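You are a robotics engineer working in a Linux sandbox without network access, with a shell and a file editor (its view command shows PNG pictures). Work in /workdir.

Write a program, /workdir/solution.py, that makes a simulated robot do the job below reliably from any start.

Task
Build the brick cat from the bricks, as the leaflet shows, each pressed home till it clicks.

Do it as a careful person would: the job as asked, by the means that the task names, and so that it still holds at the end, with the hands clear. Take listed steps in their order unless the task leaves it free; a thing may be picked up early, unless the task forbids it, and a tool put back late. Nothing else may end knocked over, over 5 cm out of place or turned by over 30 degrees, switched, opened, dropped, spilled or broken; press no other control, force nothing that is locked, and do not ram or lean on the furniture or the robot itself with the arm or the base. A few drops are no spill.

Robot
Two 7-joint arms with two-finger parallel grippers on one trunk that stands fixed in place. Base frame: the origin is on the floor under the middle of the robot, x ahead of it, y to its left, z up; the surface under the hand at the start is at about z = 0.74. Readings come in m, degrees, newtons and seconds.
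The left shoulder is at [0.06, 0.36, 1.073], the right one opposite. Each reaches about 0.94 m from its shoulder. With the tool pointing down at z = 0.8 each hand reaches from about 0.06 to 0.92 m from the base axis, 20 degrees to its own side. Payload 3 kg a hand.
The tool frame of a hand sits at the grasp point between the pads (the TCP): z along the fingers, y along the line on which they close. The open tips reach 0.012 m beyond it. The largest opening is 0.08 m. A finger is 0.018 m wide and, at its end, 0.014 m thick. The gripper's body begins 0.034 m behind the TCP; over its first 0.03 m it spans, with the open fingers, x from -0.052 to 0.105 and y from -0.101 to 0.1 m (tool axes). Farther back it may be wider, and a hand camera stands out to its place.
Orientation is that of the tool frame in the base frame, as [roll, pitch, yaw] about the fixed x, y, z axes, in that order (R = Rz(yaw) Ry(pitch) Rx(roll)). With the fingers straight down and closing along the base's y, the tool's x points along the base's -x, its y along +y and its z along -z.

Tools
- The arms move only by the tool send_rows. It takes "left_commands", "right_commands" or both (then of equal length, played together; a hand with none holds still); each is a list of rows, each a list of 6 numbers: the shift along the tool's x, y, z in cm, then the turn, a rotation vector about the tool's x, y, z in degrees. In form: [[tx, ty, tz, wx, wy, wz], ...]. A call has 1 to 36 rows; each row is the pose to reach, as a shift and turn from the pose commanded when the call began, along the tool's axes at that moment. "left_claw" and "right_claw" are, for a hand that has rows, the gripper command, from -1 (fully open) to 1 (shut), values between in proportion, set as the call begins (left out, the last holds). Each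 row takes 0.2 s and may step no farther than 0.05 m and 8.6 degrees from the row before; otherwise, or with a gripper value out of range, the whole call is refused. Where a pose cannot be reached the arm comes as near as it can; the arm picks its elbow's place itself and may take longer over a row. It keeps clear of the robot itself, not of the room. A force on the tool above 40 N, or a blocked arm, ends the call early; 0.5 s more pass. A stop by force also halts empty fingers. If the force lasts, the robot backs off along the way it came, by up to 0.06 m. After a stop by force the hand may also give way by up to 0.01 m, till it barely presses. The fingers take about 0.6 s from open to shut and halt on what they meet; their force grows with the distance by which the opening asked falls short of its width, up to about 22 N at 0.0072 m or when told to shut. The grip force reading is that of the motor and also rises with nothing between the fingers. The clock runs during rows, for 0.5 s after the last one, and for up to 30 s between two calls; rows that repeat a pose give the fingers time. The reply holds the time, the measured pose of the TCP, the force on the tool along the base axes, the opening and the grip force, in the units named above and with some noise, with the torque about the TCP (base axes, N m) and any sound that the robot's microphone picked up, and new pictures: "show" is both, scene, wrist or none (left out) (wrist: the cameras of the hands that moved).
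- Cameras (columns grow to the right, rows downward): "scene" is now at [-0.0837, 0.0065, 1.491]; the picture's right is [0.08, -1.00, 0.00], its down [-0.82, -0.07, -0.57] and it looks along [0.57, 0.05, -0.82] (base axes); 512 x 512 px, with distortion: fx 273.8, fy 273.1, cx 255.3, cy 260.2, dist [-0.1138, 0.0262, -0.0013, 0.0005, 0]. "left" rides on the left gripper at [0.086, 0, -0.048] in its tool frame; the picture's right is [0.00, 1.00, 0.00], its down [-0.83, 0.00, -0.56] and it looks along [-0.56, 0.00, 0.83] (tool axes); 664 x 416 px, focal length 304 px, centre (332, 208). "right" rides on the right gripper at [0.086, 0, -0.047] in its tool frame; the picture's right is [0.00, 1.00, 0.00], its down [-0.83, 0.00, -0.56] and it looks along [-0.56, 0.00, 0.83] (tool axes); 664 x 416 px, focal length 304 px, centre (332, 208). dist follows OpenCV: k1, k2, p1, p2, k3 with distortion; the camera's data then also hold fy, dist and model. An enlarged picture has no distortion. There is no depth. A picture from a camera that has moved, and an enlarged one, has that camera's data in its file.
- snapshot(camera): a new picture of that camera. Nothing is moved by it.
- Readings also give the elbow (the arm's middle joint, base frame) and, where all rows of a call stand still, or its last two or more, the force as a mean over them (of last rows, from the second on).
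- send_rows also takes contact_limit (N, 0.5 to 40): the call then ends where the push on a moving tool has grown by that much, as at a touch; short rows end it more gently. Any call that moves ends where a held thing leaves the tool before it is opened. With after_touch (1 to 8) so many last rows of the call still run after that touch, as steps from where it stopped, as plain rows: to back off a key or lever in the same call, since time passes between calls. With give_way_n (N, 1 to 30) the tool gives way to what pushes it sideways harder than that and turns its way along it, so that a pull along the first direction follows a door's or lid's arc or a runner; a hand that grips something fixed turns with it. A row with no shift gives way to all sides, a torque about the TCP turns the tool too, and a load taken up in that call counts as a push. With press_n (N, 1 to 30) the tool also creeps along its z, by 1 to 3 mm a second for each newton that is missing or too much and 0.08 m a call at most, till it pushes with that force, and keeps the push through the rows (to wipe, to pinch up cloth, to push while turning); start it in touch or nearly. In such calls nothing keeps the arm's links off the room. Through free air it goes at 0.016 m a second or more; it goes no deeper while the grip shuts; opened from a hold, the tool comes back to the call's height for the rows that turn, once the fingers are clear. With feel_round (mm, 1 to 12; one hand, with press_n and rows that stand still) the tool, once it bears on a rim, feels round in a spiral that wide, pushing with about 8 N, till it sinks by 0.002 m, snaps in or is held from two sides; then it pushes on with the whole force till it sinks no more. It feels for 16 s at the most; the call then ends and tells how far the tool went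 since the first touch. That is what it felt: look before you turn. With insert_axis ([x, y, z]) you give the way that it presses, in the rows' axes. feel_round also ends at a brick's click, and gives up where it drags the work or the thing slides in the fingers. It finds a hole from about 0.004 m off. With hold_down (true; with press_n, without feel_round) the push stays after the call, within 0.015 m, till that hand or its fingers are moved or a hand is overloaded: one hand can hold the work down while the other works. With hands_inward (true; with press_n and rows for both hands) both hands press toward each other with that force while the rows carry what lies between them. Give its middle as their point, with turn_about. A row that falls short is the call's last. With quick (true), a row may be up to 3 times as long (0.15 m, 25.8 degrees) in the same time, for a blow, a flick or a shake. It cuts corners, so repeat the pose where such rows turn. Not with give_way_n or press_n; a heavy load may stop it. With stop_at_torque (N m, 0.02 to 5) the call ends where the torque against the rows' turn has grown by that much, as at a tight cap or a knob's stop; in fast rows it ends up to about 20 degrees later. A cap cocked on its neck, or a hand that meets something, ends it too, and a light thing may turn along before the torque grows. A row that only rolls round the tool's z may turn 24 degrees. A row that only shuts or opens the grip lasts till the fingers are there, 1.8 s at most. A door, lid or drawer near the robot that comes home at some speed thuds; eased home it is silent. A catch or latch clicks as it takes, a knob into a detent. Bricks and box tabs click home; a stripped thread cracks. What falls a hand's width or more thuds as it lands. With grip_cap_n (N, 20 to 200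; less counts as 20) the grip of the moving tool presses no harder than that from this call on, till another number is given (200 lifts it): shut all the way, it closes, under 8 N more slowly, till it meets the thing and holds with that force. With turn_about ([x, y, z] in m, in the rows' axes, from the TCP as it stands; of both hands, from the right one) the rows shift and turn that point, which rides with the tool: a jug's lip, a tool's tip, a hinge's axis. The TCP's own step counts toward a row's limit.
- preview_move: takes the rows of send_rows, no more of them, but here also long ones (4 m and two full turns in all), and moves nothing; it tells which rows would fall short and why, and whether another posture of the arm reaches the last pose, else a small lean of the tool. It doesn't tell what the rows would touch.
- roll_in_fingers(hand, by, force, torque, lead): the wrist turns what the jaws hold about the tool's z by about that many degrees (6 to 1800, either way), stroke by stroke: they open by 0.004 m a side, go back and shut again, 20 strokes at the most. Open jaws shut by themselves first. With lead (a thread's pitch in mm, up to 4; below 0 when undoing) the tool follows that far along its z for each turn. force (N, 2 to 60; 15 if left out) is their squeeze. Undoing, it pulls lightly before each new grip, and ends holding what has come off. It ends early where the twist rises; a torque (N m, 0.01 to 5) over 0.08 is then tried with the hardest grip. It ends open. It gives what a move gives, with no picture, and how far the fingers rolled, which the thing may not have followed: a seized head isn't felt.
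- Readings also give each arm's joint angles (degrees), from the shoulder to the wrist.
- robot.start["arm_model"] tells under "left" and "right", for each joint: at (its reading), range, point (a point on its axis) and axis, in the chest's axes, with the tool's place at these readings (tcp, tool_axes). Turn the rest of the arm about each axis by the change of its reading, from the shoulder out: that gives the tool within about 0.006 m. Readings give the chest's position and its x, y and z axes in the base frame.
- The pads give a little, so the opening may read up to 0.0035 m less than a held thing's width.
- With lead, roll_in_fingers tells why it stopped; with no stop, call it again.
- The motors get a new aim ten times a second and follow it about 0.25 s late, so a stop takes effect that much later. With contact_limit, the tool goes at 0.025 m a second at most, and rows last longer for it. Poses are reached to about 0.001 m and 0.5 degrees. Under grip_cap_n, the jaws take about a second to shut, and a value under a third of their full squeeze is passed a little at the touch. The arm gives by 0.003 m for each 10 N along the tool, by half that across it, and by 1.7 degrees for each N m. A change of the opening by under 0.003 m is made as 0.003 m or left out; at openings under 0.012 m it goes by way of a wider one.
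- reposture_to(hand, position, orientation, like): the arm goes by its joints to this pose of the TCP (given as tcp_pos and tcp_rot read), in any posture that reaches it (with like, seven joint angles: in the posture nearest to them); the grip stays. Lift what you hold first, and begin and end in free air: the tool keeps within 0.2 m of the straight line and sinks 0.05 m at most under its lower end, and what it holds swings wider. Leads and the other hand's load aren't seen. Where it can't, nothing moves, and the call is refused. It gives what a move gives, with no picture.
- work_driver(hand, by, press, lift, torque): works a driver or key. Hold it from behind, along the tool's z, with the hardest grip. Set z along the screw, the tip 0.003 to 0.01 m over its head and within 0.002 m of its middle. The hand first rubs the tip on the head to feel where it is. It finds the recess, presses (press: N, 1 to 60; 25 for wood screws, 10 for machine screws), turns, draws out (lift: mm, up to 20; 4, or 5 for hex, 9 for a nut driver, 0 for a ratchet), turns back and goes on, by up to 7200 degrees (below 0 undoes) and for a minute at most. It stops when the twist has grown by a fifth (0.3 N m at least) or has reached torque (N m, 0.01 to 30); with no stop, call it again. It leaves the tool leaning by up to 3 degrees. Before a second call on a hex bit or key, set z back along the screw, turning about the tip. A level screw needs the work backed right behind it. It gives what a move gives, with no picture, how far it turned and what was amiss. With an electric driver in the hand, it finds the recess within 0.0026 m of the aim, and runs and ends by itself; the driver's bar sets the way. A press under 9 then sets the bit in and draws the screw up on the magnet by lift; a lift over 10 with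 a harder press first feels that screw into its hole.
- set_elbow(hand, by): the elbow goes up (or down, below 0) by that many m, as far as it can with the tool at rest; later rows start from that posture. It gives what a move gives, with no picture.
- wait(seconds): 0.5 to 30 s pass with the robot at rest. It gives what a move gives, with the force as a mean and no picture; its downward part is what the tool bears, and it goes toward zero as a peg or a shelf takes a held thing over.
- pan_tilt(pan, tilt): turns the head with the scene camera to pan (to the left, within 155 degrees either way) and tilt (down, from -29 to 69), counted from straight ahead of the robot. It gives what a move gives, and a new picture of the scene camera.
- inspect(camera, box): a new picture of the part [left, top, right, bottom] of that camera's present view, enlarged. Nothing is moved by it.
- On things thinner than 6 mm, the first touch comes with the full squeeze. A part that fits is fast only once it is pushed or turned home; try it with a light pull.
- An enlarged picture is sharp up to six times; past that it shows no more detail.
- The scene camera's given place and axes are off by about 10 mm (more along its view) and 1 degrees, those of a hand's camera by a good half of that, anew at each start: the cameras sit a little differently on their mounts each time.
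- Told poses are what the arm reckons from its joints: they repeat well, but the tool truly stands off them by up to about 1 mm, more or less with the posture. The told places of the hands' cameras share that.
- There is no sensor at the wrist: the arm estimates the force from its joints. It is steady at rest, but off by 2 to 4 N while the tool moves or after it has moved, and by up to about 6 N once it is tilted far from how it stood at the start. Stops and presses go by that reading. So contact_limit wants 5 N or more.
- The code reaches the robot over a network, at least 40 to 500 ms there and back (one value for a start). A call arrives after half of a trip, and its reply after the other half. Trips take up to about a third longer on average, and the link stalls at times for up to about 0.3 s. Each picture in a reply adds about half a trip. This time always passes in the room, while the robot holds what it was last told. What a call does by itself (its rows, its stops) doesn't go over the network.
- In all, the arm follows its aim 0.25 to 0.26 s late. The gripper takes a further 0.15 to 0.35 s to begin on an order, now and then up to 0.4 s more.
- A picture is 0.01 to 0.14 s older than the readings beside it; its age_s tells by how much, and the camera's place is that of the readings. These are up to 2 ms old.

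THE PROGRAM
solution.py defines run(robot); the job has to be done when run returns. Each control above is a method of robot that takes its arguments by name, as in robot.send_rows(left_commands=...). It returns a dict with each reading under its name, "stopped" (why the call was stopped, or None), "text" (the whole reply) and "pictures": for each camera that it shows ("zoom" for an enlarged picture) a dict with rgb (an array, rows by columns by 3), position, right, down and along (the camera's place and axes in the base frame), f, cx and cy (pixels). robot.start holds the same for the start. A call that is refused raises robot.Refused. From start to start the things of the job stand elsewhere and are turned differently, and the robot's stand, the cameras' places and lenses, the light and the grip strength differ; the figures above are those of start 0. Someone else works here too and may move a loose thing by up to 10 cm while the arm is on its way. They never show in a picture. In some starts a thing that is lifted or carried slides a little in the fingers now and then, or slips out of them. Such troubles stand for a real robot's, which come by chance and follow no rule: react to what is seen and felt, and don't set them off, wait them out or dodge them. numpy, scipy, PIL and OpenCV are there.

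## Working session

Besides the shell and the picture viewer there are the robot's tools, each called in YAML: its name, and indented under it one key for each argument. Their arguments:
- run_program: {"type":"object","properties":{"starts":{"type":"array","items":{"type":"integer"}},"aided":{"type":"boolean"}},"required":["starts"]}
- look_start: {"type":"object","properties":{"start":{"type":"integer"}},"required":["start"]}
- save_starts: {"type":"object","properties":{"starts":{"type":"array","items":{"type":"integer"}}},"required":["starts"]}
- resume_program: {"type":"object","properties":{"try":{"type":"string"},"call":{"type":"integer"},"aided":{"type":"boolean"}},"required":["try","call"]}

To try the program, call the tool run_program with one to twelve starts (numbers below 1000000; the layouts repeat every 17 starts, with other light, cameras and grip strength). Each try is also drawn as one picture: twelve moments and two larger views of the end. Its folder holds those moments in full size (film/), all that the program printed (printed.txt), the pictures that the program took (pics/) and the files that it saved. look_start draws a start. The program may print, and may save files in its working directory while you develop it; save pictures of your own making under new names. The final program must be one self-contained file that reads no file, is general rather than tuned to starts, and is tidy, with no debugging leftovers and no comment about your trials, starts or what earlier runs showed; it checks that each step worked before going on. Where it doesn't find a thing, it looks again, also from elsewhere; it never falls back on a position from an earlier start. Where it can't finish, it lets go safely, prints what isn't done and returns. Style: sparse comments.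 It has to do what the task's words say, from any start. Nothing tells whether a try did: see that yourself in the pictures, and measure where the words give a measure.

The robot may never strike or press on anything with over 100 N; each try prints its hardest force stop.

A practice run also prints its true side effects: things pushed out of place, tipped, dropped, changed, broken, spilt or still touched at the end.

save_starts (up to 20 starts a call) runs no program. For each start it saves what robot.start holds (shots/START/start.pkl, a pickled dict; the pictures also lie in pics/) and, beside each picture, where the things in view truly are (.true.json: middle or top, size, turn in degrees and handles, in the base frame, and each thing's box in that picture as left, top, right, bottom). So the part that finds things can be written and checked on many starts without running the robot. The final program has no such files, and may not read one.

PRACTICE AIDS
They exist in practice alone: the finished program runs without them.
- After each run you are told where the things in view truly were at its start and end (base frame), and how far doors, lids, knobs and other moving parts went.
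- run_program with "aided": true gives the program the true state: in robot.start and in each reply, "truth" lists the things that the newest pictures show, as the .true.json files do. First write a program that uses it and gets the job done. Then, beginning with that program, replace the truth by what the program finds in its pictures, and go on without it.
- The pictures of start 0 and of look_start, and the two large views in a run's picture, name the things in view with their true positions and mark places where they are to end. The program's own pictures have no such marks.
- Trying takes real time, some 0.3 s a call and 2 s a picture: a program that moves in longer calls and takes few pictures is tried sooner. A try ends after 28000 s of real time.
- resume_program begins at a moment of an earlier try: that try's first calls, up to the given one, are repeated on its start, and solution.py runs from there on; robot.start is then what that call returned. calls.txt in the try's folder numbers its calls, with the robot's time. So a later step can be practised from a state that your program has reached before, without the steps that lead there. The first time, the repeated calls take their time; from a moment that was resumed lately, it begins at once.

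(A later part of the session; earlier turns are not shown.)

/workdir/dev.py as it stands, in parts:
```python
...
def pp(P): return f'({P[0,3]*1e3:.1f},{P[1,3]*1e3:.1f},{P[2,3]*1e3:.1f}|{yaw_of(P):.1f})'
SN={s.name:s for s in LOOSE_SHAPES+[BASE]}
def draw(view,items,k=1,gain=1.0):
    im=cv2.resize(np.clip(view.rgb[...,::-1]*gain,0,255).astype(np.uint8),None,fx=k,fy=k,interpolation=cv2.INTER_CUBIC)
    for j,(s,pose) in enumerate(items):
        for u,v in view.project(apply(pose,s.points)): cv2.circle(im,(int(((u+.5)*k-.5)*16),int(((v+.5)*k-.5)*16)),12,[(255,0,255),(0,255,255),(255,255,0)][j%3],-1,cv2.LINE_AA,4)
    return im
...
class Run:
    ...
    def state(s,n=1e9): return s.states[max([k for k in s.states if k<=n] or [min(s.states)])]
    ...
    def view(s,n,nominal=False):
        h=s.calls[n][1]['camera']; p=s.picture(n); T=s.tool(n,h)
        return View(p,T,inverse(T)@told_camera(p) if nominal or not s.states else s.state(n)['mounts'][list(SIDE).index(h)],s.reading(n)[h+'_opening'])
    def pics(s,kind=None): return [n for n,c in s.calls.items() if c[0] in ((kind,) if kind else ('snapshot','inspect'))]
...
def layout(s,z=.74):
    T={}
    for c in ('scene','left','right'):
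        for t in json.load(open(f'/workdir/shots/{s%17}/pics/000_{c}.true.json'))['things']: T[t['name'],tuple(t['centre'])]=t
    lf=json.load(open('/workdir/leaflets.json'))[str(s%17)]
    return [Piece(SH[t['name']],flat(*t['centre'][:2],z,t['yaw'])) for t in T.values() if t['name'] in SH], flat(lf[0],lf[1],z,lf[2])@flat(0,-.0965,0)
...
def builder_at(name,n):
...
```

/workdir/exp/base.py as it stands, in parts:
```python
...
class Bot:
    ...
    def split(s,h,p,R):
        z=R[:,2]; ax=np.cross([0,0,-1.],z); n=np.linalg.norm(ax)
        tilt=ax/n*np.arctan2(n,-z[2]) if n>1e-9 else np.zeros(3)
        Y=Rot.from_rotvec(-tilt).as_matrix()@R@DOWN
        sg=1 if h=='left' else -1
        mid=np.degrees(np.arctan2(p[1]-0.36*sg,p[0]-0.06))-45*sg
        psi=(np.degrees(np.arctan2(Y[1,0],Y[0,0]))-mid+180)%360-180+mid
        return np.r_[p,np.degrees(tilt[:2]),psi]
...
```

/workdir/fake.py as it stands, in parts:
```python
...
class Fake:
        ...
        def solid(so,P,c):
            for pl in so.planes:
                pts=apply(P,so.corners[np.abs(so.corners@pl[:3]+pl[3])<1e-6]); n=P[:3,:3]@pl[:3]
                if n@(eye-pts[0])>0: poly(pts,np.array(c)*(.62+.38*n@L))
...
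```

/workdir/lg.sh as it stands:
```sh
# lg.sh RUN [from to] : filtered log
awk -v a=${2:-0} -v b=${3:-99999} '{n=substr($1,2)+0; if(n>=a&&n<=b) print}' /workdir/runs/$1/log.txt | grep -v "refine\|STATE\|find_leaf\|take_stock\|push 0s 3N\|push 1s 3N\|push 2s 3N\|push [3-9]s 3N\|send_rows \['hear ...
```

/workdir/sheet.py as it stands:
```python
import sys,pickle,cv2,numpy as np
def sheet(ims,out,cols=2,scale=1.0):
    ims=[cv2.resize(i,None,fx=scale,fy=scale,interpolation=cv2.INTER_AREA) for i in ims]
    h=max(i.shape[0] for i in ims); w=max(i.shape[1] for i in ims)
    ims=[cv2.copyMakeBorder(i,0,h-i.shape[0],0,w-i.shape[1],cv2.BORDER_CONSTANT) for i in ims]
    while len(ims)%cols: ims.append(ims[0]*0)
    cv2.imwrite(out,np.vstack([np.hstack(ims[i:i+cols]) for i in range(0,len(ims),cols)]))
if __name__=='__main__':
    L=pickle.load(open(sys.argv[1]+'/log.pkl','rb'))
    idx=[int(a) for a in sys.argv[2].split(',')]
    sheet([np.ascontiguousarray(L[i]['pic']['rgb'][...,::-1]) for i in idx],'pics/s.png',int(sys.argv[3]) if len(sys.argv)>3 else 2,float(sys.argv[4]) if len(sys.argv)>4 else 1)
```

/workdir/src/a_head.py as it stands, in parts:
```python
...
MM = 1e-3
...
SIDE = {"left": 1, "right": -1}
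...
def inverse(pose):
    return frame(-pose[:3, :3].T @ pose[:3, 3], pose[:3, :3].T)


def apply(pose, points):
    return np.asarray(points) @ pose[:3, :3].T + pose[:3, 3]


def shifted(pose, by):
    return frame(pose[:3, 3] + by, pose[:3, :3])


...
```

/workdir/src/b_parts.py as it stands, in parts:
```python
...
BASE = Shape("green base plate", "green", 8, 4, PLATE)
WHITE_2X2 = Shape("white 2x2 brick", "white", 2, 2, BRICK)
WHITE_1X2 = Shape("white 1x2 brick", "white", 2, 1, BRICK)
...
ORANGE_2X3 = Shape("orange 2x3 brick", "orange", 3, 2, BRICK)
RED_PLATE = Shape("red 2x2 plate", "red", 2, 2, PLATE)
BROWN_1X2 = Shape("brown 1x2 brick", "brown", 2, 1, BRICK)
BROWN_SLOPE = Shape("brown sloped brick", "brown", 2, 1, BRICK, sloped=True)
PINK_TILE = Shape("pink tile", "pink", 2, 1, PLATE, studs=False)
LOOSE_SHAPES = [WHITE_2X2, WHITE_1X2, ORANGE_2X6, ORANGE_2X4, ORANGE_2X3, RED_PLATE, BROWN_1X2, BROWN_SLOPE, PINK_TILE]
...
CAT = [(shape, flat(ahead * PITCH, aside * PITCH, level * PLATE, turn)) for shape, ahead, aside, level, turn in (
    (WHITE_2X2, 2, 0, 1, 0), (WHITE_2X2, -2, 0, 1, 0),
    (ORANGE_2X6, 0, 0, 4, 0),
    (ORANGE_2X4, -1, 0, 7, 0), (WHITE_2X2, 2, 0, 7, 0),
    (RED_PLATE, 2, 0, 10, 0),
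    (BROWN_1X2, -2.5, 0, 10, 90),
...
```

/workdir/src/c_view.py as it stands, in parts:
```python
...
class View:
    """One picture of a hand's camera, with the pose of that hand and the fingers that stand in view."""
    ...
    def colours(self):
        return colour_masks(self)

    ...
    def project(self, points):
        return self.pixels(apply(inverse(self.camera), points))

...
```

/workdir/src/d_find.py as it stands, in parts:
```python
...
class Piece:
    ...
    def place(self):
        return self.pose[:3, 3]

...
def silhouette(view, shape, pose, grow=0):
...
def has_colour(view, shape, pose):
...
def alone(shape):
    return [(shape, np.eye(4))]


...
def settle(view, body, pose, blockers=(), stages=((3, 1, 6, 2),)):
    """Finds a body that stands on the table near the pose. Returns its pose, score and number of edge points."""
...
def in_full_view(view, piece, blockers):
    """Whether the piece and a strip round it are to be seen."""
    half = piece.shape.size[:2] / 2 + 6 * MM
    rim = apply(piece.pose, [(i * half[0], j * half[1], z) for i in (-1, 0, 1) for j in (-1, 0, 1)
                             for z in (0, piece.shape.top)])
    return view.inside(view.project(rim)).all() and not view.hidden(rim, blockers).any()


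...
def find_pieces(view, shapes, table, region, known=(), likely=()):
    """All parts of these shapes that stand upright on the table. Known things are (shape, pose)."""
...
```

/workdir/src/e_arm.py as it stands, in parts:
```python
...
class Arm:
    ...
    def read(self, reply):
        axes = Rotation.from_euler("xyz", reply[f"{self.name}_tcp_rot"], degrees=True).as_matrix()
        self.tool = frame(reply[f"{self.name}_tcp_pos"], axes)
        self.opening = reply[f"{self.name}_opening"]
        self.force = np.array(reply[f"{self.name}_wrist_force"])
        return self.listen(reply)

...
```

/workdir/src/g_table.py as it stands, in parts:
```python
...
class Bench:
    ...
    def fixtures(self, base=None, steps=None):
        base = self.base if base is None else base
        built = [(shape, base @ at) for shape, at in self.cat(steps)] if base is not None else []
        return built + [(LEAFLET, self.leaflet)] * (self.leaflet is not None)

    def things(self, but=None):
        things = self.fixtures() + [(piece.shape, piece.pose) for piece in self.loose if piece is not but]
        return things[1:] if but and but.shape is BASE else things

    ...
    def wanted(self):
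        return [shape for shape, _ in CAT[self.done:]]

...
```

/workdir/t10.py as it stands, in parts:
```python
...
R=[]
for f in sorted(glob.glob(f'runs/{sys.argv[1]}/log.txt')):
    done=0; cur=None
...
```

```bash
cd /workdir; cat > t11.py <<'E'
from dev import *
r,b=builder_at('023_start217',230)
print([(n,r.calls[n][0]) for n in range(230,236)])
n=[k for k in r.pics() if k>230][0]
v=r.view(n)
p=[q for q in b.loose if q.shape is BROWN_1X2][0]
print(pp(p.pose),p.score,in_full_view(v,p,b.fixtures()))
pose,sc,c=settle(v,alone(p.shape),p.pose,b.things(p)); print(pp(pose),sc,c)
reg=[(m-.1,m+.1) for m in p.place[:2]]
shapes=[s for s in LOOSE_SHAPES if s in b.wanted()]
for q in find_pieces(v,shapes,b.table,reg,b.fixtures()): print(q.shape.name,pp(q.pose),q.score,q.weight)
ims=[draw(v,[(p.shape,p.pose)])]
for k in r.pics():
    if n<k<=234:
        w=r.view(k); ims.append(draw(w,[]))
        reach=p.shape.size[:2].max()/2+.025
        for q in find_pieces(w,shapes,b.table,[(m-reach,m+reach) for m in p.place[:2]],b.fixtures()): print(k,q.shape.name,pp(q.pose),q.score,q.weight, has_colour(w,BROWN_1X2,q.pose))
cv2.imwrite('/tmp/a.png',np.vstack([cv2.resize(i,(664,416)) for i in ims]))
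E
python t11.py
```

```text
[(230, 'snapshot'), (231, 'send_rows'), (232, 'send_rows'), (233, 'snapshot'), (234, 'inspect'), (235, 'send_rows')]
(724.2,-159.3,741.0|94.6) 0.783219611926575 True
(724.3,-160.4,741.0|94.7) 0.8278227559647225 168
orange 2x4 brick (728.8,-271.8,741.0|92.4) 0.8160336241336642 263.4468618670796
white 1x2 brick (724.3,-160.4,741.0|94.8) 0.8338863582699505 103.74679454762163
234 white 1x2 brick (724.2,-160.4,741.0|94.7) 0.8568722747136706 107.63141442661033 False
```

View /tmp/a.png

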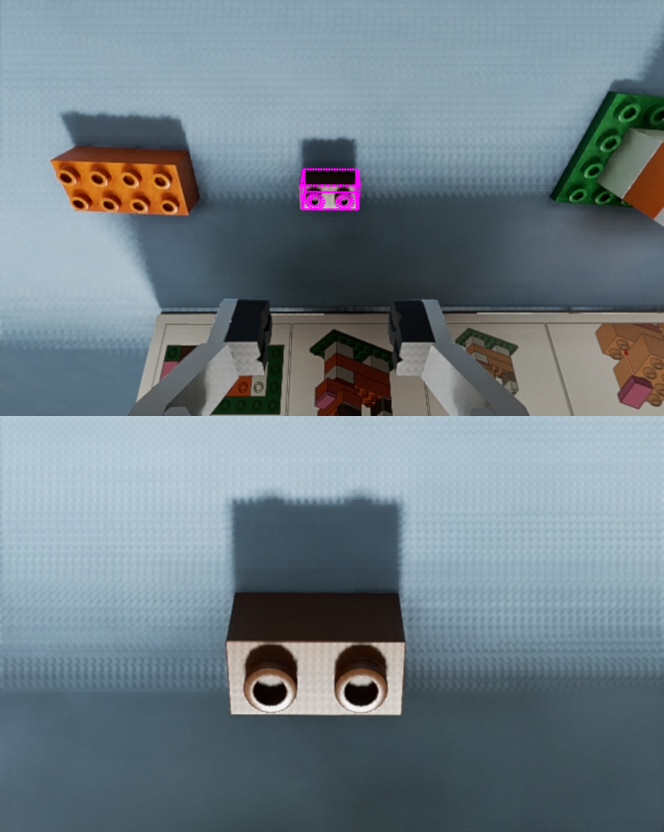

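```bash
cd /workdir; cat > t12.py <<'E'
from dev import *
import re
out=[]
for d in sorted(glob.glob('/workdir/runs/02[03]_start*')):
    name=os.path.basename(d); s=int(name.split('start')[1])
    r=Run(name)
    if not r.states: continue
    L,_=layout(s)
    T=[p for p in L if p.shape in (WHITE_1X2,BROWN_1X2,BROWN_SLOPE,WHITE_2X2,RED_PLATE,PINK_TILE,ORANGE_2X3)]
    first=min(r.states)
    for n in r.pics():
        if n<=first: continue
        st=r.state(n)
        h=r.calls[n][1]['camera']
        if st['held'][list(SIDE).index(h)]: continue
        v=r.view(n)
        fix=[(sh,st['base']@at) for sh,at in alone(BASE)+CAT[:st['done']]]
        for p in T:
            q=Piece(p.shape,shifted(p.pose,(0,0,st['table']-.74)))
            if not in_full_view(v,q,fix): continue
            pose,sc,c=settle(v,alone(q.shape),q.pose,fix)
            if sc<0.5: continue
            ins=silhouette(v,q.shape,pose,); 
            ys,xs=np.nonzero(silhouette(v,q.shape,pose,0.7*np.sqrt(ins.sum())))
            out.append(dict(run=name,n=n,shape=q.shape.name,pose=pose,cam=v.camera,f=v.focal,centre=v.centre-(xs.min(),ys.min()),rgb=v.rgb[ys.min():ys.max()+1,xs.min():xs.max()+1].astype(np.uint8),tool=v.tool,score=sc))
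    print(name,len(out),flush=True)
pickle.dump(out,open('/tmp/colours.pkl','wb'))
E
timeout 570 python t12.py; sh lg.sh 023_start214 0 999 | grep -n "TROUBLE" | head
```

```text
020_start103 73
020_start104 129
020_start106 183
020_start108 263
020_start110 325
020_start112 401
020_start114 458
020_start118 541
023_start204 619
023_start207 854
023_start208 912
023_start209 975
023_start210 1057
023_start211 1138
023_start213 1248
023_start214 1341
023_start215 1421
023_start217 1547
023_start218 1615
023_start219 1672
22:[87] pick TROUBLE the brown sloped brick has moved
23:[87] pick TROUBLE the brown sloped brick has moved
24:[87] prepare TROUBLE the brown sloped brick has moved
25:[87] work TROUBLE the brown sloped brick has moved
92:[229] pick TROUBLE the red 2x2 plate is no longer where it was
93:[229] pick TROUBLE the red 2x2 plate is no longer where it was
94:[229] add_next TROUBLE the red 2x2 plate is no longer where it was
95:[229] work TROUBLE the red 2x2 plate is no longer where it was
98:[240] pick TROUBLE the red 2x2 plate is no longer where it was
99:[240] pick TROUBLE the red 2x2 plate is no longer where it was
```

```bash
cd /workdir; cat > t11.py <<'E'
from dev import *
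r,b=builder_at('023_start214',225)
print([(n,r.calls[n][0]) for n in range(224,231)])
n=[k for k in r.pics() if k>226][0]
v=r.view(n)
p=[q for q in b.loose if q.shape is RED_PLATE][0]
print(pp(p.pose),p.score,in_full_view(v,p,b.fixtures()))
pose,sc,c=settle(v,alone(p.shape),p.pose,b.things(p)); print(pp(pose),sc,c)
reg=[(m-.1,m+.1) for m in p.place[:2]]
shapes=[s for s in LOOSE_SHAPES if s in b.wanted()]
for q in find_pieces(v,shapes,b.table,reg,b.fixtures()): print(q.shape.name,pp(q.pose),q.score,q.weight)
ims=[draw(v,[])]
for k in r.pics():
    if n<k<=229:
        w=r.view(k); ims.append(draw(w,[]))
        reach=p.shape.size[:2].max()/2+.025
        for q in find_pieces(w,shapes,b.table,[(m-reach,m+reach) for m in p.place[:2]],b.fixtures()): print(k,q.shape.name,pp(q.pose),q.score,q.weight, has_colour(w,RED_PLATE,q.pose))
cv2.imwrite('/tmp/a.png',np.vstack([cv2.resize(i,(664,416)) for i in ims]))
E
python t11.py
```

```text
[(224, 'send_rows'), (225, 'snapshot'), (226, 'send_rows'), (227, 'snapshot'), (228, 'inspect'), (229, 'inspect'), (230, 'send_rows')]
(770.4,334.3,740.8|60.5) 0.9405366657047117 True
(770.2,334.1,740.8|60.4) 0.7322833672986344 228
orange 2x4 brick (702.6,316.7,740.8|94.1) 0.7682517010549323 230.2657144430716
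orange 2x3 brick (700.6,219.7,740.8|-97.7) 0.7104806836297617 168.72535516863803
white 1x2 brick (778.8,346.1,740.8|150.2) 0.35910529070494346 23.369688838430502
white 1x2 brick (770.1,336.2,740.8|150.0) 0.3315663610882313 18.29688321846993
228 white 1x2 brick (779.0,346.2,740.8|150.7) 0.4158898190335285 32.90948959763279 True
228 white 1x2 brick (770.5,336.4,740.8|150.0) 0.34276837923235853 20.1340141941068 True
229 white 1x2 brick (778.9,346.2,740.8|150.9) 0.3725660147405441 25.631090476411412 True
229 white 1x2 brick (770.5,336.4,740.8|149.9) 0.3268833654691236 17.528871936936273 True
```

View /tmp/a.png

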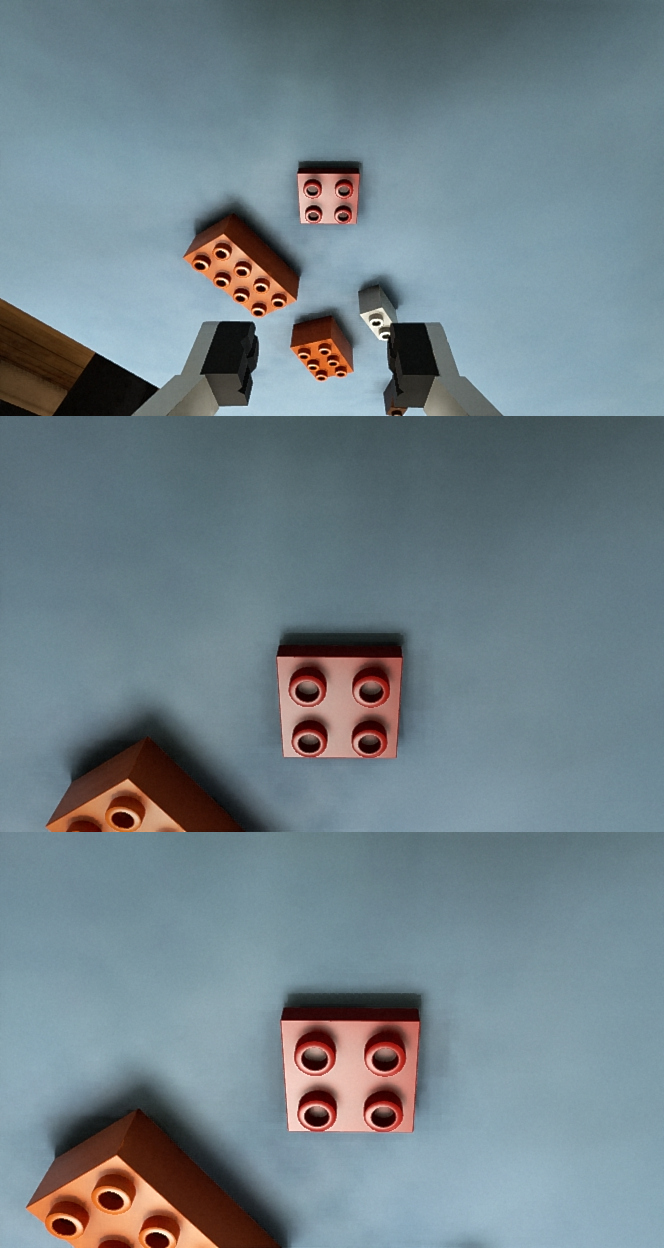

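```bash
cd /workdir; cat > t13.py <<'E'
from dev import *
D=pickle.load(open('/tmp/colours.pkl','rb'))
def mk(d):
    v=View(dict(f=d['f'],cx=d['centre'][0]+.5,cy=d['centre'][1]+.5,rgb=d['rgb']),d['tool'],inverse(d['tool'])@d['cam'],.08); return v
rows={}
for d in D:
    v=mk(d); sh=SN[d['shape']]; pose=d['pose']
    ok=has_colour(v,sh,pose)
    mask=np.zeros(v.rgb.shape[:2],np.uint8)
    cv2.fillConvexPoly(mask,cv2.convexHull(v.project(apply(pose,sh.solid.corners)).round().astype(np.int32)),1)
    ins=cv2.erode(mask,np.ones((3,3)))>0
    around=silhouette(v,sh,pose,0.6*np.sqrt(ins.sum()))&~silhouette(v,sh,pose)
    px=v.smooth[ins]; l=px.mean(1); ar=v.smooth[around]; la=ar.mean(1)
    warm=lambda p:(p[...,0]-p[...,2])/(p.sum(-1)+18)
    w=warm(px)
    rows.setdefault(d['shape'],[]).append((ok,np.percentile(l,25)/np.median(la),np.percentile(l,70)/np.median(la),np.percentile(w,75),np.percentile(w,85),np.median(warm(ar)),np.median(w),d['score'],len(rows.get(d['shape'],[]))))
for k,r in rows.items():
    r=np.array(r); print(k,len(r),'fail',int((r[:,0]==0).sum()))
    for j,nm in enumerate(['p25','p70','w75','w85','war','w50','score']): print('   ',nm,np.percentile(r[:,j+1],[0,1,5,50,95,99,100]))
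pickle.dump(rows,open('/tmp/rows.pkl','wb'))
im=np.full((600,900,3),255,np.uint8)
for k,c in (('white 1x2 brick',(200,0,0)),('white 2x2 brick',(200,150,0)),('brown 1x2 brick',(0,0,220)),('brown sloped brick',(0,140,255))):
    for r in rows[k]: cv2.circle(im,(int(r[1]*450),int(500-r[4]*1000)),2,c,-1)
for x in np.arange(0,2,.25): cv2.putText(im,f'{x}',(int(x*450),590),0,.4,(0,0,0))
for y in np.arange(0,.5,.1): cv2.putText(im,f'{y:.1f}',(870,int(500-y*1000)),0,.4,(0,0,0))
cv2.imwrite('/tmp/a.png',im)
E
python t13.py
```

```text
white 2x2 brick 372 fail 1
    p25 [0.27 0.36 0.49 1.04 1.4  1.47 1.64]
    p70 [0.57 0.78 1.1  1.42 1.78 1.96 2.17]
    w75 [-0.01  0.01  0.02  0.05  0.09  0.12  0.15]
    w85 [0.01 0.02 0.02 0.05 0.1  0.13 0.17]
    war [-0.18 -0.14 -0.13 -0.09 -0.05 -0.04 -0.03]
    w50 [-0.02 -0.01  0.01  0.04  0.07  0.1   0.13]
    score [0.53 0.56 0.65 0.81 0.94 0.98 1.  ]
white 1x2 brick 243 fail 1
    p25 [0.26 0.34 0.43 1.08 1.32 1.35 1.41]
    p70 [0.62 0.72 0.92 1.4  1.61 1.7  1.81]
    w75 [0.   0.01 0.01 0.04 0.08 0.1  0.11]
    w85 [0.01 0.01 0.01 0.05 0.09 0.11 0.12]
    war [-0.14 -0.14 -0.13 -0.08 -0.06 -0.04 -0.04]
    w50 [-0.04 -0.01  0.    0.03  0.06  0.08  0.1 ]
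    score [0.51 0.59 0.67 0.82 0.93 0.98 0.99]
brown sloped brick 450 fail 2
    p25 [0.03 0.05 0.09 0.22 0.27 0.3  0.34]
    p70 [0.1  0.14 0.19 0.29 0.42 0.6  0.7 ]
    w75 [0.17 0.22 0.26 0.38 0.43 0.45 0.46]
    w85 [0.2  0.26 0.31 0.4  0.45 0.47 0.48]
    war [-0.15 -0.14 -0.13 -0.08 -0.05 -0.04 -0.04]
    w50 [0.07 0.12 0.17 0.3  0.38 0.4  0.4 ]
    score [0.53 0.59 0.63 0.76 0.89 0.95 0.99]
red 2x2 plate 170 fail 1
    p25 [0.09 0.09 0.13 0.34 0.42 0.54 0.57]
    p70 [0.31 0.35 0.38 0.45 1.17 1.19 1.24]
    w75 [0.16 0.25 0.39 0.71 0.77 0.78 0.79]
    w85 [0.22 0.35 0.51 0.73 0.78 0.79 0.8 ]
    war [-0.14 -0.14 -0.13 -0.08 -0.05 -0.05 -0.04]
    w50 [0.1  0.14 0.17 0.67 0.74 0.75 0.76]
    score [0.52 0.56 0.64 0.77 0.93 0.98 0.99]
brown 1x2 brick 202 fail 29
    p25 [0.03 0.04 0.07 0.19 0.53 0.55 0.6 ]
    p70 [0.05 0.11 0.15 0.31 2.12 2.26 2.29]
    w75 [0.12 0.13 0.15 0.31 0.4  0.42 0.43]
    w85 [0.15 0.17 0.18 0.34 0.42 0.44 0.45]
    war [-0.17 -0.15 -0.13 -0.1  -0.06 -0.05 -0.04]
    w50 [0.01 0.06 0.07 0.23 0.34 0.36 0.4 ]
    score [0.51 0.55 0.61 0.79 0.95 0.98 0.99]
pink tile 145 fail 0
    p25 [0.25 0.32 0.37 1.14 1.37 1.43 1.47]
    p70 [1.06 1.09 1.14 1.24 1.67 1.78 1.85]
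    w75 [0.04 0.04 0.04 0.1  0.17 0.18 0.21]
    w85 [0.04 0.04 0.05 0.1  0.17 0.23 0.43]
    war [-0.16 -0.15 -0.14 -0.09 -0.06 -0.05 -0.04]
    w50 [0.01 0.03 0.04 0.09 0.15 0.17 0.2 ]
    score [0.71 0.71 0.77 0.88 1.03 1.07 1.07]
orange 2x3 brick 90 fail 0
    p25 [0.13 0.23 0.27 0.49 0.66 0.69 0.69]
    p70 [0.34 0.42 0.56 0.76 0.89 0.94 0.99]
    w75 [0.51 0.52 0.55 0.62 0.65 0.66 0.67]
    w85 [0.55 0.55 0.58 0.64 0.67 0.68 0.68]
    war [-0.13 -0.13 -0.12 -0.07 -0.05 -0.04 -0.04]
    w50 [0.44 0.44 0.49 0.57 0.61 0.63 0.63]
    score [0.54 0.56 0.62 0.81 0.92 0.94 0.95]
```

View /tmp/a.png

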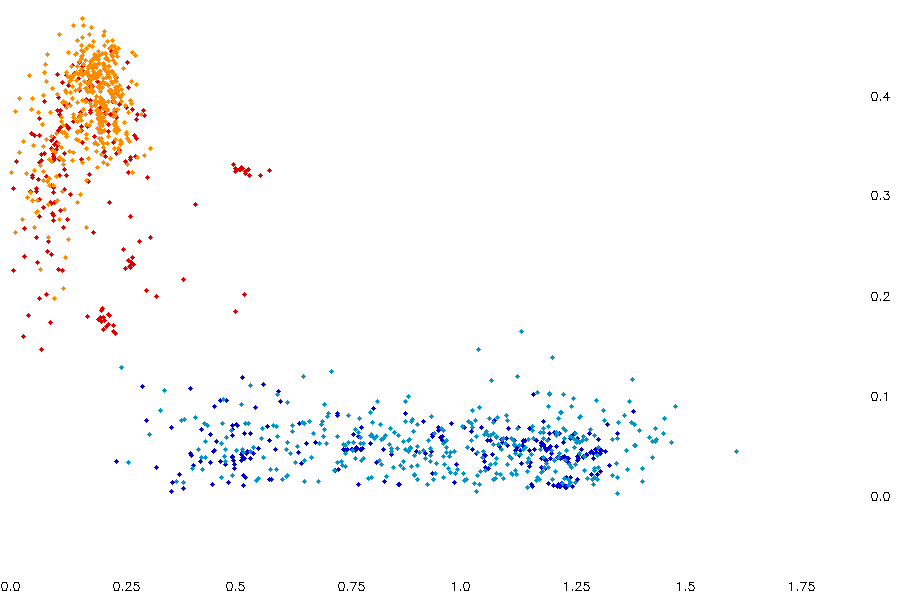

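```bash
cd /workdir; cat t10.py; cat > t14.py <<'E'
from dev import *
# for every sight: vision-only home vs corrected home
for d in sorted(glob.glob('/workdir/runs/023_start*')):
    name=os.path.basename(d); r=Run(name); print(name)
    ks=sorted(r.states); line=''
    log=open(d+'/log.txt').read().split('\n')
    for i,k in enumerate(ks):
        st=r.states[k]
        if 'home' not in st: continue
        if 'home' in r.states[ks[i-1]]: line+='*'; continue
        ai=list(SIDE).index(st['arm']); held=st['held'][ai][1]; taken=r.states[ks[i-1]]['held'][ai]
        wb=[l for l in log if l.startswith(f'[{k}] watch_base')][0]; z=float(wb.split('(')[1].split(',')[2].split('|')[0])*MM
        raw=shifted(st['base'],(0,0,z-st['table']))@st['at']@inverse(held)
        c=raw[:3,:3].T@(st['home']-raw)[:3,3]/MM
        line+=f" |{st['done']}{st['arm'][0]} {c[0]:+.1f} z{(z-st['table'])/MM:+.1f}"
    print(line)
E
python t14.py
```

```text
import glob,re,sys,numpy as np
nums=lambda s:[float(x) for x in re.findall(r'-?\d+\.?\d*(?:e-?\d+)?',s)]
R=[]
for f in sorted(glob.glob(f'runs/{sys.argv[1]}/log.txt')):
    done=0; cur=None
    for l in open(f):
        w=l.split()
        if len(w)<3: continue
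        if 'STATE' in l: done=int(w[-1])
        elif w[1]=='hover':
            v=nums(l[l.index('[',3):]); cur=dict(run=f[14:17],n=w[0],step=done,h=np.array(v[:2]),rot=v[3:6],z=[],feel=0,res=None,zs=[]); R.append(cur)
        elif cur and w[1]=='push' and cur['res'] is None:
            v=nums(l[l.index('[',3):]); cur['zs'].append(v[2])
            if len(cur['zs'])==1: cur['t']=np.array(v[:2])
            if 'click' in l or v[2]<2: cur['res']=cur['feel'] if cur['zs'][0]-min(cur['zs'][:3])>0.55 and cur['zs'][0]>3.7 or cur['feel']==2 else 0
        elif cur and w[1]=='feel' and cur['res'] is None: cur['feel']+=1
        elif cur and w[1]=='comes_along': cur['res']=3
R=[r for r in R if r['res'] is not None]
for lo,hi in ((0,.5),(.5,.8),(.8,1.1),(1.1,1.5),(1.5,3)):
    for nm,S in (('2x2 on plate',(0,1)),('big',(2,3)),('4stud',(4,5,7,9)),('2stud',(6,8,10,11,12))):
        q=[r['res'] for r in R if lo<=np.hypot(*r['t'])<hi and r['step'] in S]; print(f'{lo}-{hi} {nm}',np.bincount(q,minlength=4) if q else '-',end=' | ')
    print()
print('miss with small offset:',[(r['run'],r['n'],r['step'],r['t'].tolist(),r['rot'][2]) for r in R if r['res']==3 and np.hypot(*r['t'])<.9])
023_start204
 |0l -0.3 z+0.1** |1r +0.1 z+0.5 |2r -0.1 z+0.6 |3r -0.4 z+0.7 |4l +0.2 z-0.1 |5l -0.7 z+0.3 |6r -0.1 z+0.5 |7l -0.2 z+0.1 |8l -0.3 z+0.2 |9l -0.2 z+0.1 |10r -0.3 z+0.5 |11r -0.7 z+0.9 |12l -0.1 z-0.1
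023_start207
 |0r -0.4 z+0.3 |1l +0.2 z-0.1*** |2r -0.0 z+0.1 |3r -0.1 z+0.3 |4l +0.4 z-0.1* |5l +0.0 z+0.0 |6r -0.1 z+0.3
023_start208
 |0l -0.0 z+0.0 |1r -0.2 z+0.9 |2r +0.1 z+0.9 |3r +0.0 z+0.8 |4l -0.4 z+0.4 |5l -0.4 z+0.0 |6r -0.0 z+0.7 |7l +0.6 z-0.4 |8l +0.2 z+0.0 |9l +0.6 z-0.3* |10r -0.7 z+0.8 |11l -0.4 z-0.1 |12l -0.6 z+0.1
023_start209
 |0r -0.0 z+0.6 |1l -0.0 z+0.3 |2r -0.1 z+0.5 |3r +0.1 z+0.5 |4l +0.2 z+0.1 |5l -0.6 z+0.6 |6r -0.2 z+0.6 |7l -0.3 z+0.3 |8l +0.4 z+0.1 |9l +0.1 z+0.0 |10r -0.6 z+0.7 |11l -0.2 z+0.1* |12l -0.0 z+0.4
023_start210
 |0l +0.1 z-0.1* |1r +0.1 z+0.5 |2r +0.1 z+0.3 |3r -0.1 z+0.6 |4l +0.2 z-0.2 |5l -0.6 z+0.6 |6r -0.1 z+0.5 |7l -0.6 z+0.4 |8l -0.5 z+0.4 |9l -0.5 z+0.5 |10r -0.6 z+0.5 |11l -0.4 z+0.2 |12l -0.7 z+0.5
023_start211
 |0r -0.2 z+1.1 |1l +0.3 z+0.1 |2r +0.1 z+0.9 |3r +0.2 z+1.1 |4l +0.2 z-0.0 |5l -0.3 z+0.2 |6r -0.2 z+1.0* |7l -0.2 z+0.2 |8l +0.1 z-0.0 |9l -0.3 z+0.4 |10r +0.4 z+0.2 |11l -0.2 z+0.2 |12l -0.6 z+0.3
023_start213
 |0r +0.1 z+0.1** |1l -0.1 z+0.2 |2r +0.0 z+0.6 |3r -0.3 z+0.6 |4r +0.6 z-0.3* |5l -0.2 z+0.4 |6r -0.1 z-0.1 |7r -0.5 z+0.6 |8l +0.3 z-0.0* |9l -0.2 z+0.8 |10r -1.0 z-1.1 |11r -0.7 z-1.7 |12l -0.6 z+0.8
023_start214
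 |0r -0.0 z-0.0 |1l -0.0 z+0.2* |2r +0.2 z-0.0 |3r -0.2 z+0.4 |4l -0.1 z+0.4 |5l -0.4 z+0.2 |6r -0.3 z-0.1 |7l -0.2 z+0.2 |8l -0.0 z-0.0 |9l -0.1 z+0.4 |10r -1.0 z+0.4* |11l -0.4 z+0.4 |12l -0.9 z+0.4
023_start215
 |0l +0.1 z+0.1 |1r +0.4 z-0.3 |2r -0.5 z+0.3 |3r -0.2 z+0.2** |4l +0.0 z+0.4 |5l -0.8 z+0.6 |6r -0.4 z-0.0 |7l +0.0 z+0.6 |8l -0.4 z+0.6 |9l -0.1 z+0.4 |10r -0.5 z-0.0 |11l -0.4 z+0.6 |12l -0.6 z+0.5
023_start217
 |0l -0.0 z+0.0* |1r +0.2 z+0.3 |2r -0.0 z+0.5 |3l -0.1 z+0.3 |4l -0.2 z+0.3 |5l -0.8 z+0.6
023_start218
 |0l +0.1 z+0.1*** |1r -0.2 z-0.9 |2r -0.1 z-0.9*** |3r -0.2 z-0.9 |4l +0.0 z+0.0 |5l -0.2 z+0.0*** |6r -0.4 z-0.8 |7l -0.4 z+0.0 |8l +0.2 z-0.8** |9l -0.5 z+0.1 |10r -1.5 z-0.3 |11r -1.2 z+0.3 |12l -1.0 z+0.7
023_start219
 |0l +0.1 z-0.0 |1l +0.2 z-0.1* |2r +0.1 z+0.3* |3l -0.3 z+0.4 |4r -0.1 z+0.5 |5l -0.7 z+0.6 |6r +0.0 z+0.2 |7l -0.4 z+0.6 |8l -0.0 z+0.3 |9r -0.2 z+0.5 |10r -0.5 z+0.7 |11r -0.2 z+0.3 |12l -0.7 z+0.2
```

```bash
cd /workdir; grep -n "pick\|sight\|hover\|push\|feel\|watch_\|comes" runs/023_start213/log.txt | grep -v STATE | cut -d: -f2- | sed 's/  */ /g; s/\[ /[/g' | cut -c1-150 | head -62
```

```text
[60] pick 32s right orange 2x6 brick (841.3,-157.9,740.1|85.8) grip [0. 0. 19.18] [-0.51 -6.98 85.8 ] op 0.0317 held [-0.13 0. 19.01]
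[108] pick 51s left white 2x2 brick (810.9,154.3,740.1|64.9) grip [0. 0. 15.] [0. -0. 64.89] op 0.0309 held [0.25 0. 15.15]
[121] pick 31s right brown 1x2 brick (670.8,-131.9,740.1|61.7) grip [0. 0. 15.] [0. -0. 61.72] op 0.0151 held [-0.21 0. 15.26]
[134] pick 36s left orange 2x3 brick (861.3,294.6,740.1|99.4) grip [0. 0. 16.92] [2.46 -14.8 -170.56] op 0.0471 held [-4.48 0. 15.84]
[149] pick 35s right pink tile (634.9,-224.3,740.1|81.5) grip [0. 0. 13.] [0. -0. -8.53] op 0.0309 held [-0.11 0. 13.76]
[156] watch_base 0s (741.1,-95.6,740.5|-74.2) [-0. -0.01]
[163] pick 20s right green base plate (741.0,-95.8,740.5|-74.2) grip [0. 0. 13.] [-0. -0.01 -74.17] op 0.0624 held [-0.46 0. 13.8 ]
[174] pick 21s right white 2x2 brick (619.5,-61.5,740.1|13.3) grip [0. 0. 20.] [0. -0. 13.28] op 0.0307 held [-0.04 0. 21.05]
[177] watch_held 3s [-0.21 -0.26 20.88] [-0.09 -0.44] yaw -0.00
[177] watch_base 0s (706.9,-76.1,740.2|-74.4) [-0. -0.]
[177] sight 3s home (715.2,-106.7,767.6|-164.4) slack 89 heading 16
[180] hover 3s [-1.12 0.35 5.94] [-0. 0.1 -0.07] F [0.9 2.2 -0.2]
[181] push 3s 3N [-0.72 0.25 4.24] F [0.5 2.3 3.2] 
[182] push 8s 3N [-1.62 0.45 3.94] F [-0.5 0.2 4.5] 
[182] feel 8s 1.2
[183] push 3s 6N [-0.72 0.25 4.14] F [-3.7 0.5 7.9] 
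[184] push 3s 14N [-0.62 0.35 4.04] F [-4. -0.4 14.9] 
[185] push 4s 3N [-1.92 0.05 4.24] F [-1.3 1.3 2.3] 
[186] push 14s 3N [-2.92 0.35 4.14] F [-0.6 1.6 4.7] 
[186] feel 14s 2.2
[187] push 5s 6N [-1.92 0.85 4.24] F [-0.5 1. 6.7] 
[188] push 4s 14N [-1.82 0.85 4.24] F [-0.5 1.2 15. ] 
[189] push 3s 3N [-3.42 -0.05 4.24] F [0.6 0.8 3.3] 
[191] watch_base 0s (703.7,-74.6,740.4|-74.9) [0.01 -0.01]
[191] comes_along 3s False
[193] watch_held 3s [-0.27 -0.24 20.87] [0.19 0.05] yaw -0.01
[193] watch_base 0s (703.7,-74.6,740.4|-74.9) [0.01 -0.01]
[193] sight 3s home (712.1,-105.3,767.5|-164.9) slack 91 heading 15
[194] hover 2s [-0.36 0.57 6.91] [-0.19 0. -0.08] F [0.5 -0.8 1. ]
[195] push 3s 3N [-0.16 0.67 4.51] F [0.1 -0.8 4. ] 
[196] push 7s 3N [-0.66 1.07 4.51] F [0. -0.7 3.4] 
[196] feel 7s 1.2
[197] push 4s 6N [-0.56 1.07 4.41] F [-0.8 -1.2 5.6] 
[198] push 5s 14N [-0.46 1.17 4.41] F [-2. -0.9 15.8] 
[199] push 3s 3N [-1.46 0.67 4.61] F [0.2 -0.3 2.8] 
[200] push 12s 3N [-2.36 0.67 4.41] F [-0.9 -0.2 3.2] 
[200] feel 12s 2.2
[201] push 4s 6N [-1.46 0.77 4.21] F [-1.9 -0.5 5.6] 
[202] push 3s 14N [-1.46 0.77 4.21] F [-3.1 -0.3 16.1] 
[203] push 4s 3N [-2.56 -0.03 4.31] F [-1.3 -0.1 3.4] 
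[205] watch_base 0s (703.2,-75.1,740.4|-75.4) [0. -0.01]
[205] comes_along 3s False
[207] watch_held 3s [-0.26 -0.24 20.85] [0.19 0.04] yaw -0.01
[207] watch_base 0s (703.1,-75.1,740.4|-75.4) [0. -0.01]
[207] sight 3s home (711.1,-105.8,767.5|-165.5) slack 92 heading 15
[208] hover 2s [-0.13 1.52 6.33] [-0.19 0. -0.15] F [-1. 1.6 1.3]
[209] push 3s 3N [-0.23 1.72 4.53] F [-1.4 1.6 4.2] 
[210] push 10s 3N [0.07 1.92 3.43] F [-0.9 -0.8 4.7] 
[210] feel 10s 1.2
[211] push 4s 6N [0.07 2.02 3.13] F [-1.8 -0.1 7.2] 
[212] push 3s 14N [-0.13 2.32 0.23] F [-0.9 0.4 14.1] click
[213] push 4s 3N [-1.53 0.52 0.23] F [1. 1.8 3.4] 
[216] watch_base 0s (701.5,-74.5,740.4|-75.2) [0. -0.01]
[224] pick 22s left white 2x2 brick (791.1,91.2,740.1|25.6) grip [0. 0. 20.] [0. -0. 25.57] op 0.0307 held [0.01 0. 20.35]
[227] watch_held 3s [-0.09 0.14 20.24] [-0.15 0.17] yaw 0.00
[227] watch_base 0s (701.3,-74.5,740.3|-75.6) [-0.01 0. ]
[227] sight 3s home (693.3,-43.6,766.9|-165.6) slack 41 heading 14
[230] hover 3s [0.37 0.11 6.49] [0.2 -0.3 0.04] F [-0.2 1.5 0.5]
[231] push 4s 3N [0.37 0.11 3.29] F [-1. 0.4 3.7] 
[232] push 4s 6N [0.47 -0.19 3.09] F [-2.3 1.7 7.1] 
[233] push 4s 14N [0.47 0.01 0.29] F [-1.5 0.7 15.1] 
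[234] push 4s 17N [0.57 -0.09 0.29] F [-2.6 1.7 18.4] click
```

```bash
cd /workdir; grep -n "pick\|sight\|hover\|push\|feel\|watch_\|comes" runs/023_start218/log.txt | grep -v STATE | cut -d: -f2- | sed 's/  */ /g; s/\[ /[/g' | cut -c1-130 | awk '/white 2x2/{f=1} f' | head -64
```

```text
[120] pick 25s left white 2x2 brick (710.5,129.0,742.1|4.8) grip [0. 0. 20.] [0. -0. -85.16] op 0.0308 held [-0.8 0. 20.95]
[123] watch_held 3s [-0.89 0.52 20.63] [-0.1 -0.02] yaw 0.02
[123] watch_base 0s (703.2,-13.2,742.2|-88.3) [-0. 0.]
[123] sight 3s home (703.6,-44.2,769.3|91.7) slack 33 heading -88
[126] hover 3s [0.65 1.3 5.91] [-0.11 0.4 0.09] F [0.6 -0.2 0.5]
[127] push 4s 3N [0.65 0.9 4.41] F [1.8 1. 3.1] 
[128] push 9s 3N [1.65 1.6 4.31] F [1.1 0.6 3.1] 
[128] feel 9s 1.2
[129] push 4s 6N [1.65 1.5 4.31] F [1.4 1.3 6.2] 
[130] push 4s 14N [1.95 1.1 4.21] F [1.2 1.5 13.6] 
[131] push 3s 3N [0.45 1.3 4.41] F [2.8 -0.8 3.3] 
[132] push 13s 3N [0.45 1.5 4.41] F [2.3 0.2 3.1] 
[132] feel 13s 2.2
[133] push 5s 6N [0.65 1.1 4.31] F [0.8 1.6 6.9] 
[134] push 4s 14N [0.65 1.2 4.31] F [1.6 1.5 15.6] 
[135] push 5s 3N [-0.75 1.9 4.21] F [2.1 0.5 1.5] 
[137] watch_base 0s (702.6,-12.1,742.4|-89.0) [-0. -0.]
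[137] comes_along 5s False
[139] watch_held 4s [-0.67 0.54 20.49] [0.39 -0.11] yaw 0.03
[139] watch_base 0s (702.6,-12.1,742.4|-89.0) [-0. 0.]
[139] sight 4s home (702.6,-43.6,769.1|91.0) slack 34 heading -89
[140] hover 3s [0.41 -0.78 6.17] [0.38 -0.11 -0. ] F [0.2 1.3 -0.3]
[141] push 4s 3N [1.11 -0.38 4.37] F [-0.8 0.2 4.5] 
[142] push 9s 3N [1.01 -0.08 4.27] F [0.5 1.1 3.5] 
[142] feel 9s 1.2
[143] push 5s 6N [1.01 -0.28 4.27] F [1. 0.2 4.6] 
[144] push 5s 14N [1.21 -0.38 4.27] F [-2.3 0.9 14.9] 
[145] push 5s 3N [0.41 0.12 4.27] F [1.4 0.3 4.2] 
[146] push 15s 3N [0.71 0.02 4.27] F [0.7 0.2 2.9] 
[146] feel 15s 2.2
[147] push 4s 6N [0.41 -0.18 4.27] F [0.7 0.6 6.1] 
[148] push 5s 14N [0.41 -0.18 4.27] F [-2.8 1.6 16.1] 
[149] push 5s 3N [-0.79 0.62 4.37] F [-0.2 0.1 3. ] 
[151] watch_base 1s (699.8,-11.3,742.2|-89.1) [-0. -0.]
[151] comes_along 6s False
[153] watch_held 3s [-0.68 0.52 20.47] [-0.11 0.17] yaw 0.04
[153] watch_base 0s (699.8,-11.3,742.2|-89.2) [-0. 0.]
[153] sight 4s home (699.7,-42.7,769.0|90.9) slack 37 heading -89
[155] hover 6s [-0.5 -1.47 6.82] [-0.33 -0.11 0.38] F [1.2 0.2 -1.2]
[156] push 4s 3N [-0.2 -1.47 4.62] F [-1.4 1.7 3.6] 
[157] push 9s 3N [-0.5 -0.77 4.72] F [0.1 -0.8 2.3] 
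[157] feel 9s 1.2
[158] push 4s 6N [-0.3 -1.27 4.62] F [0.9 -0.8 6.5] 
[159] push 4s 14N [-0.3 -1.27 4.62] F [0.7 -0.9 14.5] 
[160] push 4s 3N [-1.5 -1.37 4.22] F [-0.3 0. 4.1] 
[161] push 14s 3N [-1.7 -0.57 4.32] F [1.6 0.5 2.6] 
[161] feel 14s 2.2
[162] push 4s 6N [-1.2 -0.87 4.32] F [-0.7 1.3 7.6] 
[163] push 4s 14N [-1.2 -0.97 4.32] F [-0.5 0.8 13.6] 
[164] push 3s 3N [-2.8 -0.67 4.42] F [0.3 0.3 2.9] 
[166] watch_base 0s (697.2,-10.5,742.2|-89.6) [-0. -0.]
[166] comes_along 5s False
[168] watch_held 4s [-0.72 0.51 20.47] [-0. -0.24] yaw 0.05
[168] watch_base 0s (697.2,-10.5,742.3|-89.6) [-0.01 0. ]
[168] sight 4s home (696.9,-41.9,769.0|90.4) slack 40 heading -90
[169] hover 3s [-0.38 0.25 6.22] [-0.24 0.1 -0.09] F [1.3 0. 0.7]
[170] push 4s 3N [-0.08 -0.05 3.62] F [0.2 0.3 2.9] 
[171] push 10s 3N [-0.48 0.85 3.42] F [2.2 0.9 3.2] 
[171] feel 10s 1.2
[172] push 4s 6N [-0.38 0.75 3.32] F [0.2 1.2 6.6] 
[173] push 5s 14N [-0.38 0.95 0.32] F [0.6 1. 15.5] click
[174] push 5s 3N [-1.48 1.65 0.32] F [2. -1.2 3.5] 
[177] watch_base 0s (695.3,-8.9,742.3|-90.1) [-0. 0.]
[186] pick 35s right white 2x2 brick (708.6,-184.6,742.1|37.4) grip [0. 0. 20.] [0. -0. 37.45] op 0.0308 held [-0.4 0. 19.84]
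```

```bash
cd /workdir; python t10.py '023_*'; python ps.py '023_*' | tail -30
```

```text
0-0.5 2x2 on plate [9 0 0 0] | 0-0.5 big [7 5 0 0] | 0-0.5 4stud [16  1  0  1] | 0-0.5 2stud [15  5  1  1] | 
0.5-0.8 2x2 on plate [3 2 0 3] | 0.5-0.8 big [3 0 0 0] | 0.5-0.8 4stud [8 2 0 1] | 0.5-0.8 2stud [5 3 0 1] | 
0.8-1.1 2x2 on plate [3 0 0 1] | 0.8-1.1 big [3 0 0 0] | 0.8-1.1 4stud [7 0 0 1] | 0.8-1.1 2stud [2 3 0 0] | 
1.1-1.5 2x2 on plate [2 2 0 6] | 1.1-1.5 big [0 3 0 3] | 1.1-1.5 4stud [2 6 0 2] | 1.1-1.5 2stud [4 5 2 3] | 
1.5-3 2x2 on plate [0 3 0 4] | 1.5-3 big [1 2 0 3] | 1.5-3 4stud [1 1 0 1] | 1.5-3 2stud [2 4 0 1] | 
miss with small offset: [('204', '[86]', 0, [0.7, 0.47], 0.17), ('207', '[110]', 1, [0.58, -0.16], 0.39), ('213', '[180]', 0, [-0.72, 0.25], -0.07), ('213', '[194]', 0, [-0.16, 0.67], -0.08), ('213', '[301]', 4, [0.77, -0.09], -0.02), ('213', '[402]', 8, [-0.33, -0.44], -0.17), ('218', '[318]', 5, [-0.09, 0.0], 0.2), ('218', '[422]', 8, [0.27, -0.05], -0.16)]
[290] l white 2x2    d(-0.1,-0.1)  |(-0.1,0.2) 3:2.9 6:2.7 14:-0.1C on0.78
[312] l red 2x2      d(-0.6,0.2)  |(-0.4,0.7) 3:3.9 3:3.7~1 6:3.6 14:3.6 3:3.8 3:4.0~2 6:4.0 14:4.0 3:4.0 free d(-0.5,0.1)  |(0.3,1.3) 3:3.8 3:4.0~1 6:3.9 14:3.9 3:3.5 3:3.7~2 6:3.7 14:3.6 3:3.9 free d(-0.5,0.1)  |(-1.0,1.2) 3:4.1 3:3.9~1 6:3.9 14:3.9 3:3.8 3:3.8~2 6:3.8 14:3.8 3:4.0 free d(-0.4,0.0)  |(-0.1,0.4) 3:3.0 6:2.7 14:-0.1C on0.76
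[375] r brown 1x2    d(-1.4,1.2)  |(1.3,0.1) 3:4.1 3:2.6~1 6:-0.2C on0.81
[396] l orange 2x3   d(-0.4,0.5)  |(0.5,0.7) 3:2.9 6:2.6 14:-0.2C on0.83
[416] l white 1x2    d(-0.7,0.5)  |(-0.3,-0.1) 3:3.8 3:3.7~1 6:3.7 3:3.7 3:3.7~2 6:3.7 3:3.7 free d(-0.4,0.3)  |(0.0,-1.0) 3:3.5 3:3.6~1 6:3.4 3:3.4 3:3.5~2 6:3.4 3:3.5 free d(-0.4,0.2)  |(0.5,-0.5) 3:3.6 3:1.6~1 6:-0.6C on0.94
[460] l orange 2x4   d(-0.1,0.7)  |(0.1,-0.0) 3:3.2 6:3.1 14:0.2C on0.79
[483] r pink tile    d(-2.1,1.6)  |(0.9,0.7) 3:3.7 3:3.6~1 6:3.6 3:3.6~2 6:-0.3C on0.97
[508] l brown sloped
[522] r brown sloped d(-0.9,1.1)  |(0.5,0.4) 3:3.6 3:3.6~1 6:3.4 3:3.5~2 6:-0.7 on0.80
[546] l brown sloped d(-1.3,0.7)  |(0.3,-0.0) 3:3.8 3:3.3~1 6:0.4C on0.76
== 023_start219
[62] r orange 2x6  
[75] l orange 2x3  
[87] l brown sloped
[99] l brown sloped
[113] l green base  
[125] l white 2x2    d(-0.5,-0.2)  |(-0.2,-0.3) 3:4.2 3:3.1~1 6:2.6 14:-0.1C on0.82
[146] l white 2x2    d(-0.0,-0.0)  |(-0.7,2.0) 3:4.3 3:4.2~1 6:4.2 14:4.2 3:4.2 3:4.2~2 6:4.2 14:4.2 3:4.0 free d(0.1,-0.1)  |(0.3,-0.1) 3:3.5 3:3.0~1 6:2.9 14:-0.1C on0.79
[182] r orange 2x6   d(-0.0,-0.4)  |(-1.4,-0.1) 3:5.7 3:4.6~1 6:4.3 25:4.1 3:4.4 3:4.3~2 6:4.3 25:4.2 3:4.2 free d(0.0,-0.4)  |(0.6,-1.6) 3:4.8 3:3.7~1 6:3.6 25:0.4C on0.81
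[218] l orange 2x4   d(0.1,-0.0)  |(0.5,0.2) 3:4.3 3:3.7~1 6:3.5 25:0.1C on0.83
[240] r white 2x2    d(-0.2,-0.4)  |(1.4,0.7) 3:4.4 3:3.3~1 6:3.0 14:0.1C on0.88
[264] l red 2x2      d(-0.6,0.1)  |(0.5,0.8) 3:4.4 3:3.1~1 6:2.7 14:-0.4C on0.76
[286] r brown 1x2    d(-0.7,-0.2)  |(-1.1,-0.1) 3:4.1 3:2.9~1 6:1.9 9:-0.2C on0.74
[308] l orange 2x3   d(-0.0,-0.2)  |(-0.1,0.9) 3:3.3 6:2.9 14:-0.1C on0.79
[328] l white 1x2    d(0.1,-0.2)  |(-0.2,-0.3) 3:3.4 6:2.9 3:2.9 3:2.7~1 6:0.1C on0.86
[351] r orange 2x4   d(0.2,-0.3)  |(0.4,0.1) 3:5.1 3:3.3~1 6:3.1 14:0.0C on0.75
[374] r pink tile    d(-1.1,0.1)  |(0.3,-0.2) 3:7.2 3:3.6~1 6:3.6 3:3.6 3:2.6~2 6:2.0 9:-0.5C on0.87
[399] l brown sloped
[412] r brown sloped d(-0.4,-0.0)  |(-0.5,0.6) 3:4.1 3:2.9~1 6:1.0 9:-0.1C on0.71
[435] l brown sloped d(-0.7,0.5)  |(-0.2,0.3) 3:3.3 6:2.9 3:2.9 3:2.8~1 6:0.3C on0.77
```

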